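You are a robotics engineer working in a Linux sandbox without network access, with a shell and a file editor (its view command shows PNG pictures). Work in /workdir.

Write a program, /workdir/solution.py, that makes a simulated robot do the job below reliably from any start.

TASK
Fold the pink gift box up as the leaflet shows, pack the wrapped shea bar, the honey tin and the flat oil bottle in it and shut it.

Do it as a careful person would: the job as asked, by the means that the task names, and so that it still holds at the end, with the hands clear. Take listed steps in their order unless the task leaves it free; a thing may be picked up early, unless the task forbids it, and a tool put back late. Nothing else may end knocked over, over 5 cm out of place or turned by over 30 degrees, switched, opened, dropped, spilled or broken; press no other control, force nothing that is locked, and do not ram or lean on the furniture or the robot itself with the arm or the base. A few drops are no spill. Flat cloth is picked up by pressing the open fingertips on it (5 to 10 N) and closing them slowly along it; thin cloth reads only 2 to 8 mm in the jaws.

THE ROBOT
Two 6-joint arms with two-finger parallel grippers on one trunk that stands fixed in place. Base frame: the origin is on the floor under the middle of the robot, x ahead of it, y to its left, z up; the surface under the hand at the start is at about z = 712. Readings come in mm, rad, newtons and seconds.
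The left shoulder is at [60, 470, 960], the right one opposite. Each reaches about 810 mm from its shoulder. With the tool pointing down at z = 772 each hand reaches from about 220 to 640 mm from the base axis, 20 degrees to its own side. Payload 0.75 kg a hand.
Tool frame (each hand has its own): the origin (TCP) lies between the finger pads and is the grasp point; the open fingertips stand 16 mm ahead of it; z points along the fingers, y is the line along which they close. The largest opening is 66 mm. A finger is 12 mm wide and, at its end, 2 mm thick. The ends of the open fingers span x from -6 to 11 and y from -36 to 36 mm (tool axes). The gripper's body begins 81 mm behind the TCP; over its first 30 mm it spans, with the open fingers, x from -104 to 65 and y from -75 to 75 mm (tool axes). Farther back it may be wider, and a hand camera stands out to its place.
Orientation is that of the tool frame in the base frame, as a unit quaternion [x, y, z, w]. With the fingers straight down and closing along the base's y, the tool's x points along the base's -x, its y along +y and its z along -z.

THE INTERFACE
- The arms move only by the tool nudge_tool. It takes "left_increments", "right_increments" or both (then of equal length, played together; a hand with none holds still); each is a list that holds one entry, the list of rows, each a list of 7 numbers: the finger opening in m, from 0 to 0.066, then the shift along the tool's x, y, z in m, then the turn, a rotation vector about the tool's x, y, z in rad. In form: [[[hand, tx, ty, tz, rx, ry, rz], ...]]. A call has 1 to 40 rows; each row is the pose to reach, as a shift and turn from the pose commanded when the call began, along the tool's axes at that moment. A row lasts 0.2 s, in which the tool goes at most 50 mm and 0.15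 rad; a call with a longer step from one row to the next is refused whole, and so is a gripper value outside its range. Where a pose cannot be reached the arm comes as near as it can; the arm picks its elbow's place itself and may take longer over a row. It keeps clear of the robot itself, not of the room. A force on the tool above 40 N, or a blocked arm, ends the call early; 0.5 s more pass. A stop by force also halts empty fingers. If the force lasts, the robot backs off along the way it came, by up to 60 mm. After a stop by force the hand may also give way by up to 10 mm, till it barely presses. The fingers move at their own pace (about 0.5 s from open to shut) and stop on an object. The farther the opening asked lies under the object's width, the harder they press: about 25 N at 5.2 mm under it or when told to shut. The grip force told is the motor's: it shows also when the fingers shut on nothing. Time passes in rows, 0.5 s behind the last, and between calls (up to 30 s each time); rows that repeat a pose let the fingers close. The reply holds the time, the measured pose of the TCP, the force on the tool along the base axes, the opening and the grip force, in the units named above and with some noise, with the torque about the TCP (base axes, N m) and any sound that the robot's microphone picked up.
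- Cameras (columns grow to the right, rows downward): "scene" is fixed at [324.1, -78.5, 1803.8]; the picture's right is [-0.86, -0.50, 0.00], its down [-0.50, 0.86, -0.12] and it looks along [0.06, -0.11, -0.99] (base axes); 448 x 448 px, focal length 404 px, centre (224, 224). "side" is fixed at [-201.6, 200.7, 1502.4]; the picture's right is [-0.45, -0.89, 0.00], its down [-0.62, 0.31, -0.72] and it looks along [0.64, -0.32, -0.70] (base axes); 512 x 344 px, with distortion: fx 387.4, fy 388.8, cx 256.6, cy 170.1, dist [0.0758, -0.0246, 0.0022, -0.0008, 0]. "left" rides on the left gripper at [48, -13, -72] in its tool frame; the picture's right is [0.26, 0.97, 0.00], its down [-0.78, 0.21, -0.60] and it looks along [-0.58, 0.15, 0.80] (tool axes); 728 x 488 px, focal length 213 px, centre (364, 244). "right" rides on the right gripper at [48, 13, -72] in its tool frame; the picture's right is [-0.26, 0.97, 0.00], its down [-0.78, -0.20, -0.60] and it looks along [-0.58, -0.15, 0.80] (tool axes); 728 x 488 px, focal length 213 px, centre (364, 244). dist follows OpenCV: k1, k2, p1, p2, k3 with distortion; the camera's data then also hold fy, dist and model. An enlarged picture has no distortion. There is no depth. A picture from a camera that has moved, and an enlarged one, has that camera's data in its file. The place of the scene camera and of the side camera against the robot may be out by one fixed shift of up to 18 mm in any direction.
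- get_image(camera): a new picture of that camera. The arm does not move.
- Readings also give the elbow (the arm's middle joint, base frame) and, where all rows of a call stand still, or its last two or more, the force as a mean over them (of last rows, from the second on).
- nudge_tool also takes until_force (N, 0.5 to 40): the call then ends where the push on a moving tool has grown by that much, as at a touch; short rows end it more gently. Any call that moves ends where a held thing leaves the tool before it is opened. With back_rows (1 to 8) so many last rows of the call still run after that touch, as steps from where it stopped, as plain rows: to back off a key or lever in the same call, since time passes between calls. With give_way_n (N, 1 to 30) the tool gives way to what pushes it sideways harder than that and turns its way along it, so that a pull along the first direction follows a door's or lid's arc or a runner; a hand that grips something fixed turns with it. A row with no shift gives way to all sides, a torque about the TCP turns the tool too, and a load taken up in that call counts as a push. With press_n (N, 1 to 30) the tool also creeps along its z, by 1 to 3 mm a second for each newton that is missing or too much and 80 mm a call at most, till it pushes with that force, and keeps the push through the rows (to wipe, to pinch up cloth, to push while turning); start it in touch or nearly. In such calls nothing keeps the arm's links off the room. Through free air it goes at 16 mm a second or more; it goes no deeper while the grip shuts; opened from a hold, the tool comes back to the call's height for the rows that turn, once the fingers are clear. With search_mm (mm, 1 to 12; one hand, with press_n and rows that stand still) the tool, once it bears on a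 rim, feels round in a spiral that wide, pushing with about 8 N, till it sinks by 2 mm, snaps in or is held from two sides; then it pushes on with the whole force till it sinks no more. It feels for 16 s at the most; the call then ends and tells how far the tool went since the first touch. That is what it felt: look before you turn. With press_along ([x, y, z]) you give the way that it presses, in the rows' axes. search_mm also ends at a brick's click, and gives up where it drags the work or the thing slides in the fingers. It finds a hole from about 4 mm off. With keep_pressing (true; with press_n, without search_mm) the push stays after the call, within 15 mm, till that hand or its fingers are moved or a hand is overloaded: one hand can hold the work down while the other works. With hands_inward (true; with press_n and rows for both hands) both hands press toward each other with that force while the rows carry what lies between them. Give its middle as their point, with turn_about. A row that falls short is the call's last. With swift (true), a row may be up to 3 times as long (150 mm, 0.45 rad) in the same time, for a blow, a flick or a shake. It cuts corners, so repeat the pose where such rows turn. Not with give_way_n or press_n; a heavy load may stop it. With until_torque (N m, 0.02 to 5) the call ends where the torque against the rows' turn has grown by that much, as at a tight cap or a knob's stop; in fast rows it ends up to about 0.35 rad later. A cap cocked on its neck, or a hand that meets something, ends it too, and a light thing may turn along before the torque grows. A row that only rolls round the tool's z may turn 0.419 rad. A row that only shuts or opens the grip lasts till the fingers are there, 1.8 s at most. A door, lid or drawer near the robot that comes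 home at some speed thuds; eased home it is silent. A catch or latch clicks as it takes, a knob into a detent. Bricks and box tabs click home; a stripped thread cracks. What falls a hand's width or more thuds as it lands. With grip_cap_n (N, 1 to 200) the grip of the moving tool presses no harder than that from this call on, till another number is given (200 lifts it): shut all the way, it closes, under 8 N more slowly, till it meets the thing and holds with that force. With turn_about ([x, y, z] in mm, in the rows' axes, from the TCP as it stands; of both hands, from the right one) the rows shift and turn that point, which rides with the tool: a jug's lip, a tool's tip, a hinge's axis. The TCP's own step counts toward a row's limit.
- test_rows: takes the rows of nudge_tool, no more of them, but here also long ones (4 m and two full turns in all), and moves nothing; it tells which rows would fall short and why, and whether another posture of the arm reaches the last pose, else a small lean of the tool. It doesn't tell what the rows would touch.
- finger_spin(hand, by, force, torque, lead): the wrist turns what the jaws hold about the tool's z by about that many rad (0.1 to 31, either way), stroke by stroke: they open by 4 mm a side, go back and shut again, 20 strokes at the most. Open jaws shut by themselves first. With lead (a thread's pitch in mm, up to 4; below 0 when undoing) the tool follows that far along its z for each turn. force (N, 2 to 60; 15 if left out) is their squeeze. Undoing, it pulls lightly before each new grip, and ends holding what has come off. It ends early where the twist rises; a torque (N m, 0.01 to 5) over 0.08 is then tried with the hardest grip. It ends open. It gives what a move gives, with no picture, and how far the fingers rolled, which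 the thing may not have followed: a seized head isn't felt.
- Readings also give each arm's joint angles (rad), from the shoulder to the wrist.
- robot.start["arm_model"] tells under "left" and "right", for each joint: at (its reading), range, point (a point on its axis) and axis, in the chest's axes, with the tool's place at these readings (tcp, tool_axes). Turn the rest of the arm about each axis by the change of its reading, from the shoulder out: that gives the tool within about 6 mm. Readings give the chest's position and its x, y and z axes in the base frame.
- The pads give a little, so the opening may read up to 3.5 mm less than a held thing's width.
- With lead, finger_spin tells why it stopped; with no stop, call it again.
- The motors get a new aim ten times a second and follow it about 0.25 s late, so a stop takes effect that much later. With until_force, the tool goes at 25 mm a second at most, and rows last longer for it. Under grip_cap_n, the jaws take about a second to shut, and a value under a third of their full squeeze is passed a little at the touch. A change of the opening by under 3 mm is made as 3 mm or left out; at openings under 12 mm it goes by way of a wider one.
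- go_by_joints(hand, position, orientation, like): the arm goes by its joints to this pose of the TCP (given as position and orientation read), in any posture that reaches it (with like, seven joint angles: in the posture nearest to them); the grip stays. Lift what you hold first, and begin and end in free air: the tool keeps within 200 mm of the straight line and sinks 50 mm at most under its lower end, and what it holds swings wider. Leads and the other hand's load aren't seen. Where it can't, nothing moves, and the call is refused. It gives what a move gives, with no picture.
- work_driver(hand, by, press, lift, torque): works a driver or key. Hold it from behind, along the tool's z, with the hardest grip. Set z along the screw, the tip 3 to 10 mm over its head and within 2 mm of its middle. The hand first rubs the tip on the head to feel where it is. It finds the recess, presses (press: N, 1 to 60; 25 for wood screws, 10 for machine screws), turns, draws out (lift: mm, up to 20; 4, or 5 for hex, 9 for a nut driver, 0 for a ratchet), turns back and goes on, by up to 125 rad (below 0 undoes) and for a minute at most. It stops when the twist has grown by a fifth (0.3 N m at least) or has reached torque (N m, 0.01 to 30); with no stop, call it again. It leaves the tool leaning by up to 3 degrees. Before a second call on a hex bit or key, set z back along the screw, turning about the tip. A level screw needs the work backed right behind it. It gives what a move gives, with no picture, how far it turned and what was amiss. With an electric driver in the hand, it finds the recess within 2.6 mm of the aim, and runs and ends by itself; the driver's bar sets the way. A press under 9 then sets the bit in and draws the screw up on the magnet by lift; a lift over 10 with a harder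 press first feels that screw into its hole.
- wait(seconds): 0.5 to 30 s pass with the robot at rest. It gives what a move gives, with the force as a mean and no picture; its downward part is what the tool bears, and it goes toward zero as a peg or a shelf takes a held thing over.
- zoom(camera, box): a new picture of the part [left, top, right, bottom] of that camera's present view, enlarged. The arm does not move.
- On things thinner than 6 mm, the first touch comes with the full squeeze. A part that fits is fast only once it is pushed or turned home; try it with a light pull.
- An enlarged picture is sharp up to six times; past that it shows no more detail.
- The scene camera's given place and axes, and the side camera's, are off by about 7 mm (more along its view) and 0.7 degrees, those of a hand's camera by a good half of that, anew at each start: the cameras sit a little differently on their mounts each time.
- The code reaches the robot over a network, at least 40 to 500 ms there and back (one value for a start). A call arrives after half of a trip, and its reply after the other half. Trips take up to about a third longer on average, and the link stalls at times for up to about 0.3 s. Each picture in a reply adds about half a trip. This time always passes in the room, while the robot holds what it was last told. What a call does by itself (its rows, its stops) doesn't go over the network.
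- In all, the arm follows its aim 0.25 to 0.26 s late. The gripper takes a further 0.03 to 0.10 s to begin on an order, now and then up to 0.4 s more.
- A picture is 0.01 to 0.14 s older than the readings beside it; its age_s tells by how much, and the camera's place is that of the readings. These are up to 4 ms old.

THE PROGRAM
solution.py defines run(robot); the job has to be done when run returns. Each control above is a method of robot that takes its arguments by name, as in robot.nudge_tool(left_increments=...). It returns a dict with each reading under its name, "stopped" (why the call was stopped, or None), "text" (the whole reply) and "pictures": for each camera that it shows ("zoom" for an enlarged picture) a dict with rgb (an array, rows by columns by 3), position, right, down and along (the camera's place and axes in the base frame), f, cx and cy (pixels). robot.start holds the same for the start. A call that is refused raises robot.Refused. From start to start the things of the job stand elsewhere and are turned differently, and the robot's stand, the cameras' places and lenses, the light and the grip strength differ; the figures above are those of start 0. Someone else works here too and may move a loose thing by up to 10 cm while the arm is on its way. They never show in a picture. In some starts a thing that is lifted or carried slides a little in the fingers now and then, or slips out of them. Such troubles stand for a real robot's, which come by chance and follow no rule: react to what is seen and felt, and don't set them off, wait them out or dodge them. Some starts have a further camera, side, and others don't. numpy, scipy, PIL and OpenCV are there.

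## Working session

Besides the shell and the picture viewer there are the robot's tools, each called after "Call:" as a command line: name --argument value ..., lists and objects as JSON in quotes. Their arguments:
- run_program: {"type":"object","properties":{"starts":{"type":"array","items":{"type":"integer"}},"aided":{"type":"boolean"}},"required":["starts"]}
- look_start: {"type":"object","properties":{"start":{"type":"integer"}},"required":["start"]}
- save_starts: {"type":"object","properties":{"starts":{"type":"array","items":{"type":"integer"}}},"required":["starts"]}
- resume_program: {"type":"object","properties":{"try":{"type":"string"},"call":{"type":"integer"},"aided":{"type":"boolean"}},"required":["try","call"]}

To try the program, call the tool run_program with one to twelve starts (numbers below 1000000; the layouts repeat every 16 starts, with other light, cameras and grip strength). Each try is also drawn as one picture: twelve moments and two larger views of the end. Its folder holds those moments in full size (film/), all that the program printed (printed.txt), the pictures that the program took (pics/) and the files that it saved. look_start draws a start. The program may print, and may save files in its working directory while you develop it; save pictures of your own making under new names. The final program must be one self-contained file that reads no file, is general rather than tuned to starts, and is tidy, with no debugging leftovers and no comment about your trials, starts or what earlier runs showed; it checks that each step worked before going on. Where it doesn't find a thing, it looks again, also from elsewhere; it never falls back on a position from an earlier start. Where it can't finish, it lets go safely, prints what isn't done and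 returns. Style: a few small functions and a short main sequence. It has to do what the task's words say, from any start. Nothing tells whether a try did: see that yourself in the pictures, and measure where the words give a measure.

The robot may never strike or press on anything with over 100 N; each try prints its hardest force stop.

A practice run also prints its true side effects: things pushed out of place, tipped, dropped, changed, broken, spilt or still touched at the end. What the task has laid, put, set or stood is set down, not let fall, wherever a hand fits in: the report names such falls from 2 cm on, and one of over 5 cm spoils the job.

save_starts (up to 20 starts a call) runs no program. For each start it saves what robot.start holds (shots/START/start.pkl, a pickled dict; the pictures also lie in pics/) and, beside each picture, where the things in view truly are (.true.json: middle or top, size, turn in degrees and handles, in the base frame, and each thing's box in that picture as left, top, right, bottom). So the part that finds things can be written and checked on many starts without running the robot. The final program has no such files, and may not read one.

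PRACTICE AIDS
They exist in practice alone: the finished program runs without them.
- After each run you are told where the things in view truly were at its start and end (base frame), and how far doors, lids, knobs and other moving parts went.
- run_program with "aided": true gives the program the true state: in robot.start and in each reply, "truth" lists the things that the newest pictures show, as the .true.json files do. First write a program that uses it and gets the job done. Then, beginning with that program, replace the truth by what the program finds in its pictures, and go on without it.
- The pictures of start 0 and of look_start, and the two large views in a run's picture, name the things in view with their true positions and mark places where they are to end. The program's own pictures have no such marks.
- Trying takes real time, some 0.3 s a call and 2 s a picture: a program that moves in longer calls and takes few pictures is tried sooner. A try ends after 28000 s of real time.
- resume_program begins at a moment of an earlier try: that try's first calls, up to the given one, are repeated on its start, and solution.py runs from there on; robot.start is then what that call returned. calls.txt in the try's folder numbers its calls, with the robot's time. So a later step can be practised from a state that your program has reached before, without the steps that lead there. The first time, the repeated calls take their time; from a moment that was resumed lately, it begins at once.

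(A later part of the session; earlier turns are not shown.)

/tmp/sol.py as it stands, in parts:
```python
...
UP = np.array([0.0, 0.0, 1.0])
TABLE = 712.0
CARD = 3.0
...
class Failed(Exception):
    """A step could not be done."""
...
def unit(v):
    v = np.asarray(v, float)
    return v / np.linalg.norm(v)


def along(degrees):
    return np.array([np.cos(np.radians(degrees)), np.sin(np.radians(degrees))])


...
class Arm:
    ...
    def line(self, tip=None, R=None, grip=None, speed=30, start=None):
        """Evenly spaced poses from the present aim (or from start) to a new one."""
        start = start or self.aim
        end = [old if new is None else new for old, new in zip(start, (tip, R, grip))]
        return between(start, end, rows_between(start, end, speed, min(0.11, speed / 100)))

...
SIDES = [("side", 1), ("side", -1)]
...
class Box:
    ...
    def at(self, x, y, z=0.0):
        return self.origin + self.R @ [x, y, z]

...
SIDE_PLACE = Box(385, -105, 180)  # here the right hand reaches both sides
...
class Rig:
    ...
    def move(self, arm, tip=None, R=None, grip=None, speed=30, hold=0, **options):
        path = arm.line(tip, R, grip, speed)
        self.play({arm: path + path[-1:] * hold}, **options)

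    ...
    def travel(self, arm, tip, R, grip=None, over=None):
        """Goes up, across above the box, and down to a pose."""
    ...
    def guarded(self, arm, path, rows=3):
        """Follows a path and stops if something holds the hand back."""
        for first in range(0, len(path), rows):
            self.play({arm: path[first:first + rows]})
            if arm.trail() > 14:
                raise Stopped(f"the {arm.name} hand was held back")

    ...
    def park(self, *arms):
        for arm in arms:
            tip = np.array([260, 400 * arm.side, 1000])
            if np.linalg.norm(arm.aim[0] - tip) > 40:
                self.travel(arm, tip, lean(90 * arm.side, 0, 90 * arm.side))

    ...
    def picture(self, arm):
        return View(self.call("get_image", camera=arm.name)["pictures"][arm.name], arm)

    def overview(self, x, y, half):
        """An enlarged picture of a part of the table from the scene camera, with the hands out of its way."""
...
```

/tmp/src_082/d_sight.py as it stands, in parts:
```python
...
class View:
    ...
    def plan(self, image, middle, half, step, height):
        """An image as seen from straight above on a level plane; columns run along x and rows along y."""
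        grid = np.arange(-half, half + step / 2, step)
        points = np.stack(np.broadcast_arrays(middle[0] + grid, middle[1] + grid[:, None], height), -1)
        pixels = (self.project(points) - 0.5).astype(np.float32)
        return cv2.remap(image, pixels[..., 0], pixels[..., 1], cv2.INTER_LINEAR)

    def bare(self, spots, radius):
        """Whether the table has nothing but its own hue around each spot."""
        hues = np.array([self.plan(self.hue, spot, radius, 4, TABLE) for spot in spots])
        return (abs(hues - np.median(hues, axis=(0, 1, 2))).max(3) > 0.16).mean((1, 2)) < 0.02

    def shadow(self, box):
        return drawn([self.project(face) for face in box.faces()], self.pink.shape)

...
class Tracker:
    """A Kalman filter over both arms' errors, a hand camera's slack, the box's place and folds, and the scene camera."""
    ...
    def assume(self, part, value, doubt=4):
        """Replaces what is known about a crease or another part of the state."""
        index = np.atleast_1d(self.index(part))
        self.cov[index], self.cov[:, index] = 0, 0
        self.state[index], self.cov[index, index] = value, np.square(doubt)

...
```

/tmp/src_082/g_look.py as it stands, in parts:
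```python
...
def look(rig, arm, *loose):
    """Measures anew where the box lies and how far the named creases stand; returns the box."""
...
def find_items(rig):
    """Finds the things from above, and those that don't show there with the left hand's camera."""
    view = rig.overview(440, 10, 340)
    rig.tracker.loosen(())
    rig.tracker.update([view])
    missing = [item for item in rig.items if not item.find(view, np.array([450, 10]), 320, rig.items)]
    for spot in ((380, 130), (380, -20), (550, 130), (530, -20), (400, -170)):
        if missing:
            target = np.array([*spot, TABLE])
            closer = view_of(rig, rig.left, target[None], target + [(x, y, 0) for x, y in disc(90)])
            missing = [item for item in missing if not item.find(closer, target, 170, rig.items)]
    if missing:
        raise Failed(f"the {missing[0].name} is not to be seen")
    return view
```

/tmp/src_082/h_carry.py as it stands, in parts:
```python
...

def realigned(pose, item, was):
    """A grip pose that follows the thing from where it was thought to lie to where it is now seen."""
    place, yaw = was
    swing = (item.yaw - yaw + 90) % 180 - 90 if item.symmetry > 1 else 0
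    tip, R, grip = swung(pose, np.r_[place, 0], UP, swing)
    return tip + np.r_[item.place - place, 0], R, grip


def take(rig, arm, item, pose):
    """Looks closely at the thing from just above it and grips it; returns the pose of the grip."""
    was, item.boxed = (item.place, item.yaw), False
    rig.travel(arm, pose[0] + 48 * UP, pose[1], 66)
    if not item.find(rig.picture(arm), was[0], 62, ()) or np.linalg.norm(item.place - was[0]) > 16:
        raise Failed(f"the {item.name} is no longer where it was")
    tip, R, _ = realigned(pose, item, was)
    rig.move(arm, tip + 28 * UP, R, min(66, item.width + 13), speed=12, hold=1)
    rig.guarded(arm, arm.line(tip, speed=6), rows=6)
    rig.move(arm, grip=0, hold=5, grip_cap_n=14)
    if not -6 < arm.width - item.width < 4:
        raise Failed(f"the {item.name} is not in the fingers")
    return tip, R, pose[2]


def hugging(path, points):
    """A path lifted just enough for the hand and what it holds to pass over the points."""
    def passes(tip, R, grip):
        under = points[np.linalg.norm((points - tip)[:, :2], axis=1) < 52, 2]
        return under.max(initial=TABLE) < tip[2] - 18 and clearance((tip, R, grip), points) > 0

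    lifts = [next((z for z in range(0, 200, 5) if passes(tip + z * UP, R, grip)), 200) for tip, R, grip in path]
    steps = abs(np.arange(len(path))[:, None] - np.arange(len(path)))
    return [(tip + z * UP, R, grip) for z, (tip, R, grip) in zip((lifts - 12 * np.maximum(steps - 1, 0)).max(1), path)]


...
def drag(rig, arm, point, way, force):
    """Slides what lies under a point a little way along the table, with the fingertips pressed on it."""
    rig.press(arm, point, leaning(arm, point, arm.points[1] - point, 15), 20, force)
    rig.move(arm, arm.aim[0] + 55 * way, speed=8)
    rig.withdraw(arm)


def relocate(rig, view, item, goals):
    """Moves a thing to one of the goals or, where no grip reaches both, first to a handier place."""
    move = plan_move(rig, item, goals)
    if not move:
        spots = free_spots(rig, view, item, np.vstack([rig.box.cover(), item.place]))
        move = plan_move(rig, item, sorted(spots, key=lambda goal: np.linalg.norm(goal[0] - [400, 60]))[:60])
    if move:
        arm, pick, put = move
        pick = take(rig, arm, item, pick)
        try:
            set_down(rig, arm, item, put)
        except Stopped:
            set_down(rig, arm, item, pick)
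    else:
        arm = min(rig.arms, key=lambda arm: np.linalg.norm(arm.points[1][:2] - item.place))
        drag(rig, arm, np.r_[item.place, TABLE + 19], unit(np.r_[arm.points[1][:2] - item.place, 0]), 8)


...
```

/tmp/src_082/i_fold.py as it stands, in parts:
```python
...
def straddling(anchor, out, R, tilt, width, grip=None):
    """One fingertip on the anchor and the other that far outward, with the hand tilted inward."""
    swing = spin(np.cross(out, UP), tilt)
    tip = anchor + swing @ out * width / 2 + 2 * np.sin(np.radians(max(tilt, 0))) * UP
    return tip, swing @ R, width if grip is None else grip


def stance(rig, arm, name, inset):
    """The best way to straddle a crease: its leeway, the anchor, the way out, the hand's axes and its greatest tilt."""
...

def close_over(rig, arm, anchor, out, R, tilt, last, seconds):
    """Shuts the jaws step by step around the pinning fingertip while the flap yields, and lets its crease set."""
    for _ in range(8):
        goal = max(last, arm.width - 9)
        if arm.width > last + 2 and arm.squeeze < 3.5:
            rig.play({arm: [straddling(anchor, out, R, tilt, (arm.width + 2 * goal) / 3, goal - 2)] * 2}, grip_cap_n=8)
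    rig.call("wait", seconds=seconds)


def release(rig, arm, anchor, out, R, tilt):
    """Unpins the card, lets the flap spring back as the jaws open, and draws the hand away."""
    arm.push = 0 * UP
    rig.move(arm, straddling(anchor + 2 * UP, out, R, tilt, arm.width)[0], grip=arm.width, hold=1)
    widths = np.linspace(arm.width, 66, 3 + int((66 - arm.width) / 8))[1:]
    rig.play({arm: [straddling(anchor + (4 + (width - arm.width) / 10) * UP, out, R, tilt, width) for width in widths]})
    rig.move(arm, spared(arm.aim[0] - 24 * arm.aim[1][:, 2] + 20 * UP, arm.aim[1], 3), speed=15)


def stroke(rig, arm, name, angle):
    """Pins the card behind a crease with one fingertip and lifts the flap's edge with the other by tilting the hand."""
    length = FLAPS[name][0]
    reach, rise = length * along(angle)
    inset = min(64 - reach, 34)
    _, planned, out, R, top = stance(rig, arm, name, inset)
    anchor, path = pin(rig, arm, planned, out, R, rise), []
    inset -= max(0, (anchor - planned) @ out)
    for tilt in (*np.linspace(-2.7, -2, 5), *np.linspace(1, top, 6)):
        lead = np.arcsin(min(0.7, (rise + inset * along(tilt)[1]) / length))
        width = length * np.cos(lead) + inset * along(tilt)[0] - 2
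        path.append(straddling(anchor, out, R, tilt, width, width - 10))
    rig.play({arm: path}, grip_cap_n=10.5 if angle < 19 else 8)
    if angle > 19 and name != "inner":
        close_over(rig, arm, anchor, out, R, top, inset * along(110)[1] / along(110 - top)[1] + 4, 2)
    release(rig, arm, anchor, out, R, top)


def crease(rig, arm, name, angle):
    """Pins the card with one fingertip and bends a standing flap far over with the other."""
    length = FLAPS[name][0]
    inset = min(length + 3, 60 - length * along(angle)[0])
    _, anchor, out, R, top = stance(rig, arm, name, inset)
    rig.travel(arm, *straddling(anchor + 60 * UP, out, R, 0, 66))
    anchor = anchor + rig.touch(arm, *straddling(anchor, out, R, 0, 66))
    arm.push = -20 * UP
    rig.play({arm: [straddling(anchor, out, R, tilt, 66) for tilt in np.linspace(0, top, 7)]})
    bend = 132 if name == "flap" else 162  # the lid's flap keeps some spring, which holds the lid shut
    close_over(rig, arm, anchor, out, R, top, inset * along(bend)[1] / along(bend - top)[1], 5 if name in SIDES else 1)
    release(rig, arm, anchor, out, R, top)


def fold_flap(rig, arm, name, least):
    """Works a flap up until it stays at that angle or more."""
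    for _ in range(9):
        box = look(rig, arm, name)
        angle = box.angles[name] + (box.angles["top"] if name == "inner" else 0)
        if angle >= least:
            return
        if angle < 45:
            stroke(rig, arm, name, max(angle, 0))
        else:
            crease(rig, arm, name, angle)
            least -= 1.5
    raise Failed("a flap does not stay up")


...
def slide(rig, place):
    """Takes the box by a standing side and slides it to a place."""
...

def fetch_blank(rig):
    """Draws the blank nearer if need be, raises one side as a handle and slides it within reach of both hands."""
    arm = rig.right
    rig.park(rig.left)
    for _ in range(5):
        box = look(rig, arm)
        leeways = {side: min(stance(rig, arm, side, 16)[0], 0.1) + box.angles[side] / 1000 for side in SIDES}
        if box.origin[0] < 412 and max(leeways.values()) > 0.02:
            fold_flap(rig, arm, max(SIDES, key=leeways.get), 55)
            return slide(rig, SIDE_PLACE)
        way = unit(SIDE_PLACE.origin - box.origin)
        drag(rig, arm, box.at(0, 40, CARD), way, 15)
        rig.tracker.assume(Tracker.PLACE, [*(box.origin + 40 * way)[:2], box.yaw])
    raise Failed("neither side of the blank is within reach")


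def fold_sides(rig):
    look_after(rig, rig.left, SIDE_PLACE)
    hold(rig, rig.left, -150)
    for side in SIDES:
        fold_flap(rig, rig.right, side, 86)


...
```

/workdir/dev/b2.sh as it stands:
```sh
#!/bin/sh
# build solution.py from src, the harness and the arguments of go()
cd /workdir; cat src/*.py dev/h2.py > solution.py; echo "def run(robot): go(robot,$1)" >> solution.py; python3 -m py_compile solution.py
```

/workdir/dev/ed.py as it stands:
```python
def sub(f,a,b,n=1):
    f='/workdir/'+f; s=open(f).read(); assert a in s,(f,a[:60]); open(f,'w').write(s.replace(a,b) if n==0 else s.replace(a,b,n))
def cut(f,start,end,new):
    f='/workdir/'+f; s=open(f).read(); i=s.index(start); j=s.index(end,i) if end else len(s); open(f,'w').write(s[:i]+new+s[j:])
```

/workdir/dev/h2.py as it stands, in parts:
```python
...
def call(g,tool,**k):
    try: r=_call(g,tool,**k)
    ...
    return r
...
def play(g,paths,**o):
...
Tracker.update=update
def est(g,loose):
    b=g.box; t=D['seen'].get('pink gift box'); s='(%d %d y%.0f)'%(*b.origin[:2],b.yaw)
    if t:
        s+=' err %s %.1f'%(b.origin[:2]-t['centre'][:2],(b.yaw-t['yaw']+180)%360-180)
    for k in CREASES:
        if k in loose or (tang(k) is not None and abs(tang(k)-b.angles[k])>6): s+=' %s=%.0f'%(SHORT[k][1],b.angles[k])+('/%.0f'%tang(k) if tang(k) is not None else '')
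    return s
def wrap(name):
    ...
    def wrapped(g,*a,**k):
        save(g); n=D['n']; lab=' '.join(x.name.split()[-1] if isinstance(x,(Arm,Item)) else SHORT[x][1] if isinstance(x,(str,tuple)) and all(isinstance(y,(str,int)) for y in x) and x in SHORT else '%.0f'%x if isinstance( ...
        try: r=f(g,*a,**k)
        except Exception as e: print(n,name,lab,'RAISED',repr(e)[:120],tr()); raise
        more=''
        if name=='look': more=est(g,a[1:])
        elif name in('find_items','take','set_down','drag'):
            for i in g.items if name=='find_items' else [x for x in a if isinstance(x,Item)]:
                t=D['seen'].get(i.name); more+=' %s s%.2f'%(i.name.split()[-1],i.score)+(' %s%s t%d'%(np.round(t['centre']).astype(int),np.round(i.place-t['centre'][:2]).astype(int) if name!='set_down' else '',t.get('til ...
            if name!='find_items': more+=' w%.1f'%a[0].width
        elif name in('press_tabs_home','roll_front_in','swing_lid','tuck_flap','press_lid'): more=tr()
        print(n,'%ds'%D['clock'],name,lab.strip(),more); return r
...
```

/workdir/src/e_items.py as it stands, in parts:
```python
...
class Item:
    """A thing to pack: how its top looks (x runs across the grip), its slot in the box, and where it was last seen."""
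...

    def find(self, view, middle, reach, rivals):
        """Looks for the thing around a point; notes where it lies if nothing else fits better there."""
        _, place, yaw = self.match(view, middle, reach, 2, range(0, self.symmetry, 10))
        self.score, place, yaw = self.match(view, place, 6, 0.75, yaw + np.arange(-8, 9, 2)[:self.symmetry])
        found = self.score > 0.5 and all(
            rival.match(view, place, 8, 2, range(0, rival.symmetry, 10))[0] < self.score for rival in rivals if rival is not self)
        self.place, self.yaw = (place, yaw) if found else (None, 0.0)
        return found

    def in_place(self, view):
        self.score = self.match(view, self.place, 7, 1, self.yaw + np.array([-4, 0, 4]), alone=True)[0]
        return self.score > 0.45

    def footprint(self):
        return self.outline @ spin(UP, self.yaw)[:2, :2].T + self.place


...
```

```bash
cd /workdir && python3 - <<'E'
import sys; sys.path.insert(0,'dev')
from ed import *
f='src/e_items.py'
cut(f,'    def find(self','    def footprint','''    def find(self, view, middle, reach, rivals):
        """Looks for the thing around a point; returns whether it is there and nothing else fits better."""
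        _, place, yaw = self.match(view, middle, reach, 2, range(0, self.symmetry, 10))
        score, self.place, self.yaw = self.match(view, place, 6, 0.75, yaw + np.arange(-8, 9, 2)[:self.symmetry])
        return self.in_place(view) and all(
            rival.match(view, place, 8, 2, range(0, rival.symmetry, 10))[0] < score for rival in rivals if rival is not self)

    def in_place(self, view):
        return self.match(view, self.place, 7, 1, self.yaw + np.array([-4, 0, 4]), alone=True)[0] > 0.5

''')
f='src/h_carry.py'
cut(f,'def realigned(','def hugging','''def take(rig, arm, item, pose):
    """Makes sure from just above the thing that it still lies there, and grips it."""
    (tip, R, _), place, item.boxed = pose, item.place, False
    rig.travel(arm, tip + 48 * UP, R, 66)
    if not item.in_place(rig.picture(arm)):
        find_items(rig)
        if np.linalg.norm(item.place - place) > 5:
            raise Failed(f"the {item.name} is no longer where it was")
        rig.travel(arm, tip + 48 * UP, R, 66)
    rig.move(arm, tip + 28 * UP, R, min(66, item.width + 16), speed=12, hold=1)
    rig.guarded(arm, arm.line(tip, speed=6), rows=6)
    rig.move(arm, grip=0, hold=5, grip_cap_n=14)
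    if not -6 < arm.width - item.width < 4:
        raise Failed(f"the {item.name} is not in the fingers")


''')
sub(f,'pick = take(rig, arm, item, pick)','take(rig, arm, item, pick)')
f='src/g_look.py'
sub(f,'view = rig.overview(440, 10, 340)','view = rig.overview(440, 10, 400)')
sub(f,'np.array([450, 10]), 320, rig.items','np.array([450, 10]), 320, rig.items')
sub(f,'item.find(closer, target, 170, rig.items)','item.find(closer, target, 160, rig.items)')
f='src/d_sight.py'
cut(f,'    def bare(','    def shadow','''    def bare(self, spots, radius):
        """Whether the table around each spot is in the picture and has nothing but its own hue."""
        hues = np.array([self.plan(self.hue, spot, radius, 4, TABLE) for spot in spots])
        shown = [self.plan(np.float32(self.free), spot, radius + 12, 4, TABLE).all() for spot in spots]
        return ((abs(hues - np.median(hues, axis=(0, 1, 2))).max(3) > 0.16).mean((1, 2)) < 0.02) & shown

''')
f='src/i_fold.py'
cut(f,'def close_over(','def release','''def close_over(rig, arm, anchor, out, R, tilt, last):
    """Shuts the jaws step by step around the pinning fingertip while the flap yields."""
    for _ in range(8):
        goal = max(last, arm.width - 9)
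        if arm.width > last + 2 and arm.squeeze < 3.5:
            rig.play({arm: [straddling(anchor, out, R, tilt, (arm.width + 2 * goal) / 3, goal - 2)] * 2}, grip_cap_n=8)


''')
sub(f,'''along(110 - top)[1] + 4, 2)
''','''along(110 - top)[1] + 4)
        rig.call("wait", seconds=2)
''')
sub(f,'''    rig.play({arm: [straddling(anchor, out, R, tilt, 66) for tilt in np.linspace(0, top, 7)]})
''','''    rig.move(arm, hold=1)
    close_over(rig, arm, anchor, out, R, 0, 52)
    rig.play({arm: [straddling(anchor, out, R, tilt, arm.width, arm.aim[2]) for tilt in np.linspace(0, top, 7)]})
''')
sub(f,'''along(bend - top)[1], 5 if name in SIDES else 1)
''','''along(bend - top)[1])
    rig.call("wait", seconds=5 if name in SIDES else 1)
''')
sub(f,'if angle < 45:','if angle < 50:')
cut(f,'def fetch_blank','def fold_sides','''def fetch_blank(rig):
    """Draws the blank to a handy distance, raises one side as a handle and slides it within reach of both hands."""
    arm = rig.right
    rig.park(rig.left)
    for _ in range(5):
        box = look(rig, arm)
        leeways = {side: min(stance(rig, arm, side, 16)[0], 0.1) + box.angles[side] / 1000 for side in SIDES}
        side = max(SIDES, key=leeways.get)
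        crept = box.at(-65 * side[1], 0)  # the loose blank creeps away from the side being raised
        if crept[0] > 250 and box.origin[0] < 412 and leeways[side] > 0.02 or box.angles[side] > 50:
            fold_flap(rig, arm, side, 53)
            return slide(rig, SIDE_PLACE)
        way = unit(SIDE_PLACE.origin - box.origin)
        drag(rig, arm, box.at(0, 40, CARD), way, 15)
        rig.tracker.assume(Tracker.PLACE, [*(box.origin + 40 * way)[:2], box.yaw])
    raise Failed("neither side of the blank is within reach")


''')
f='dev/h2.py'
sub(f,"more+=' %s s%.2f'%(i.name.split()[-1],i.score)","more+=' %s s%.2f'%(i.name.split()[-1],getattr(i,'score',0))")
sub(f,"def est(g,loose):","""_match=Item.match
def match(it,*a,**k):
    r=_match(it,*a,**k)
    if k.get('alone'): it.score=r[0]
    return r
Item.match=match
def est(g,loose):""")
E
grep -n "_place\b\|SCENE" src/*.py | head -20
dev/b2.sh "frm=('082_start28',744),step=8,until=9,tries=3"
```

```text
src/d_sight.py:94:    SLACK, PLACE, FOLDS, SCENE = slice(36, 42), slice(42, 45), slice(45, -6), slice(-6, None)
src/d_sight.py:118:        view.place(self.state[self.SLACK if view.arm else self.SCENE])
src/d_sight.py:158:            J[:, self.SLACK if view.arm else self.SCENE] = -np.c_[pull, np.cross(points - view.position, pull)]
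src/e_items.py:49:        return self.in_place(view) and all(
src/e_items.py:52:    def in_place(self, view):
src/h_carry.py:75:    if not item.in_place(rig.picture(arm)):
```

Call:
resume_program --try "082_start28" --call 744 --aided true

```text
start 28: the program ran to its end; ended at 2295 s after 145 calls; force stops 0; side effects: none; picture: runs/083_start28/film.png
truly, at the start (base frame, mm): pink gift box middle [285.0, -49.0, 713.0], turned 142.0 degrees; wrapped shea bar middle [629.0, 103.0, 722.0], turned 57.0 degrees; pink gift box inside top [284.0, -51.0, 715.0], turned 142.0 degrees; honey tin middle [326.0, 203.0, 722.0], turned -168.0 degrees; flat oil bottle middle [518.0, 197.0, 721.0], turned -112.0 degrees; white bowl middle [406.0, 450.0, 744.0], turned 0.0 degrees; blue dish middle [346.0, 320.0, 719.0], turned 0.0 degrees; pink gift box left side middle [372.0, -118.0, 713.0], turned to -0.0 degrees (shut 90.0, open 0.0); pink gift box left back ear middle [313.0, -193.0, 713.0], turned to 0.0 degrees (shut 90.0, open 0.0); pink gift box back wall middle [226.0, -124.0, 713.0], turned to -0.0 degrees (shut 90.0, open 0.0); beeswax candle middle [246.0, 435.0, 732.0], turned 0.0 degrees; pink gift box left front ear middle [433.0, -41.0, 713.0], turned to -0.0 degrees (shut 90.0, open 0.0); pink gift box front wall middle [345.0, 26.0, 713.0], turned to -0.0 degrees (shut 90.0, open 0.0); pink gift box left lid wing middle [247.0, -260.0, 713.0], turned to 0.0 degrees (shut 90.0, open 0.0); pink gift box wall top middle [362.0, 47.0, 713.0], turned to -0.0 degrees (shut 90.0, open 0.0); pink gift box lid middle [170.0, -195.0, 713.0], turned to -0.0 degrees (shut 90.0, open 0.0)
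truly, at the end (base frame, mm): pink gift box middle [383.0, -11.0, 713.0], turned 178.0 degrees; wrapped shea bar middle [342.0, -41.0, 725.0], turned 89.0 degrees; pink gift box inside top [383.0, -13.0, 715.0], turned 178.0 degrees; honey tin middle [381.0, 17.0, 725.0], turned -118.0 degrees; flat oil bottle middle [425.0, -39.0, 724.0], turned 177.0 degrees; beeswax candle middle [246.0, 435.0, 732.0], turned 0.0 degrees; red candle cup middle [246.0, 515.0, 727.0], turned 0.0 degrees; white bowl middle [406.0, 450.0, 744.0], turned 0.0 degrees; blue dish middle [346.0, 320.0, 719.0], turned 0.0 degrees; leaflet middle [560.0, -543.0, 845.0], turned -164.0 degrees; pink gift box right back ear middle [321.0, -77.0, 738.0], turned to 89.4 degrees (shut 90.0, open 0.0); pink gift box back wall middle [380.0, -84.0, 738.0], turned to 87.1 degrees (shut 90.0, open 0.0); pink gift box wall top middle [386.0, 58.0, 762.0], turned to 85.4 degrees (shut 90.0, open 0.0); pink gift box right front ear middle [328.0, 60.0, 738.0], turned to 89.6 degrees (shut 90.0, open 0.0)
truly, parts that move: pink gift box left side turns from 90 (shut) to 0 (open) degrees: -0 at the start, -0 to 140.9 on the way, 89.2 at the end; pink gift box left back ear turns from 90 (shut) to 0 (open) degrees: 0 at the start, -13.2 to 135.5 on the way, 89.4 at the end; pink gift box back wall turns from 90 (shut) to 0 (open) degrees: -0 at the start, -1.6 to 90.5 on the way, 87.1 at the end; pink gift box left front ear turns from 90 (shut) to 0 (open) degrees: -0 at the start, -13.2 to 134.3 on the way, 89.6 at the end; pink gift box front wall turns from 90 (shut) to 0 (open) degrees: -0 at the start, -0.5 to 90.5 on the way, 89.4 at the end; pink gift box left lid wing turns from 90 (shut) to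 0 (open) degrees: 0 at the start, 0 to 164 on the way, 90.1 at the end; pink gift box wall top turns from 90 (shut) to 0 (open) degrees: -0 at the start, -0.3 to 88.6 on the way, 85.4 at the end; pink gift box lid turns from 90 (shut) to 0 (open) degrees: -0 at the start, -0.6 to 90.1 on the way, 90.1 at the end
```

```bash
cd /workdir && sed -n '/===== 8/,$p' runs/083_start28/log.txt | cut -c1-200; dev/b2.sh "until=9,tries=4"
```

```text
===== 8 pack call 744 1896s real 949s (385 -9 713 y178 t0) LS=89 RS=89 LFE=90 RFE=90 LBE=85 RBE=85 FW=89 WT=86 IW=94 BW=43 FLAP=79 LW=90 RW=87
744 1914s find_items   tin s0.85 [326 203 722][-6  0] t0 bottle s0.73 [518 197 721][-9 -1] t0 bar s0.64 [629 103 722][-7  1] t0
750 1924s look left (378 -10 y179) err [-7.2 -1. ] 0.1 FLAP=85/79
752 1937s take left tin  tin s0.85 [326 204 722][-6 -1] t0 w49.6
757 1951s set_down left tin  tin s0.85 [383  17 725] t0 w57.7
765 1963s find_items   tin s0.80 [383  17 725][-5  0] t0 bottle s0.74 [518 197 721][-9 -2] t0 bar s0.64 [629 103 722][-7  1] t0
768 1973s look left (378 -10 y179) err [-7.1 -0.8] 0.2
770 1985s take left bottle  bottle s0.66 [518 197 721][-9 -2] t0 w35.4
775 1999s set_down left bottle  bottle s0.66 [428 -38 724] t0 w43.2
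783 2005s find_items   tin s0.81 [384  17 725][-5  0] t0 bottle s0.70 [428 -38 724][-8 -1] t0 bar s0.64 [629 103 722][-8  0] t0
785 2015s look left (380 -11 y179) err [-6.9 -1.6] 1.0
787 2029s drag left   8  w20.0
794 2036s find_items   tin s0.81 [384  17 725][-5  0] t0 bottle s0.70 [428 -38 724][-8 -1] t0 bar s0.66 [582 132 722][-8  1] t0
796 2046s look left (380 -10 y179) err [-6.8 -0.8] 1.0
798 2060s drag left   8  w20.0
805 2067s find_items   tin s0.81 [384  17 725][-5  0] t0 bottle s0.70 [428 -38 724][-8 -1] t0 bar s0.71 [534 162 722][-7  1] t0
807 2076s look left (380 -10 y179) err [-6.9 -1. ] 1.0
809 2089s take left bar  bar s0.73 [533 162 722][-6  1] t0 w39.4
814 set_down left bar  RAISED Stopped('stopped in row 10 (left hand): the held thing left the tool; the commanded pose is now the measured one') (387 -10 713 y178 t0) LS=89 RS=89 LFE=90 RFE=90 LBE=85 
815 set_down left bar  RAISED Failed('the wrapped shea bar has slipped from the fingers') (387 -10 713 y178 t0) LS=89 RS=89 LFE=90 RFE=90 LBE=85 RBE=85 FW=89 WT=86 IW=94 BW=42 FLAP=79 LW=90 RW=87
Trouble packing the gifts the wrapped shea bar has slipped from the fingers
824 2115s find_items   tin s0.81 [384  17 725][-5  0] t0 bottle s0.70 [428 -38 724][-8 -1] t0 bar s0.71 [511 126 722][-8  1] t0
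825 2125s look left (380 -11 y179) err [-6.9 -1.8] 1.0
827 2138s take left bar  bar s0.72 [510 126 722][-7  1] t0 w39.4
832 2153s set_down left bar  bar s0.72 [341 -41 725] t0 w47.3
840 2165s find_items   tin s0.80 [381  17 725][-5  0] t0 bottle s0.69 [425 -39 724][-8  0] t0 bar s0.79 [341 -41 725][-5  0] t0
===== 9 shut_lid call 843 2165s real 1068s (383 -11 713 y178 t0) LS=89 RS=89 LFE=90 RFE=90 LBE=85 RBE=85 FW=89 WT=86 IW=94 BW=41 FLAP=79 LW=90 RW=87
843 2177s look right BW LID (375 -10 y178) err [-7.4  0.9] -0.1 BW=41/41 LID=1/0
850 2189s look left (376 -11 y178) err [-6.8 -0.7] 0.1
854 2219s swing_lid  (383 -12 713 y178 t0) LS=89 RS=89 LFE=90 RFE=90 LBE=85 RBE=85 FW=89 WT=86 IW=94 BW=90 LID=46 FLAP=79 LW=90 RW=87
863 2237s tuck_flap  (383 -11 713 y178 t0) LS=89 RS=89 LFE=90 RFE=90 LBE=85 RBE=85 FW=89 WT=85 IW=94 BW=90 LID=77 FLAP=97 LW=90 RW=87
884 2283s look right BW LID (375 -11 y178) err [-7.4 -0.3] 0.1 BW=88/87 LID=88/90 RBE=83/89
===== end call 889 2294s real 1135s (383 -11 713 y178 t0) LS=89 RS=89 LFE=90 RFE=90 LBE=89 RBE=89 FW=89 WT=85 IW=94 BW=87 LID=90 FLAP=89 LW=90 RW=88
```

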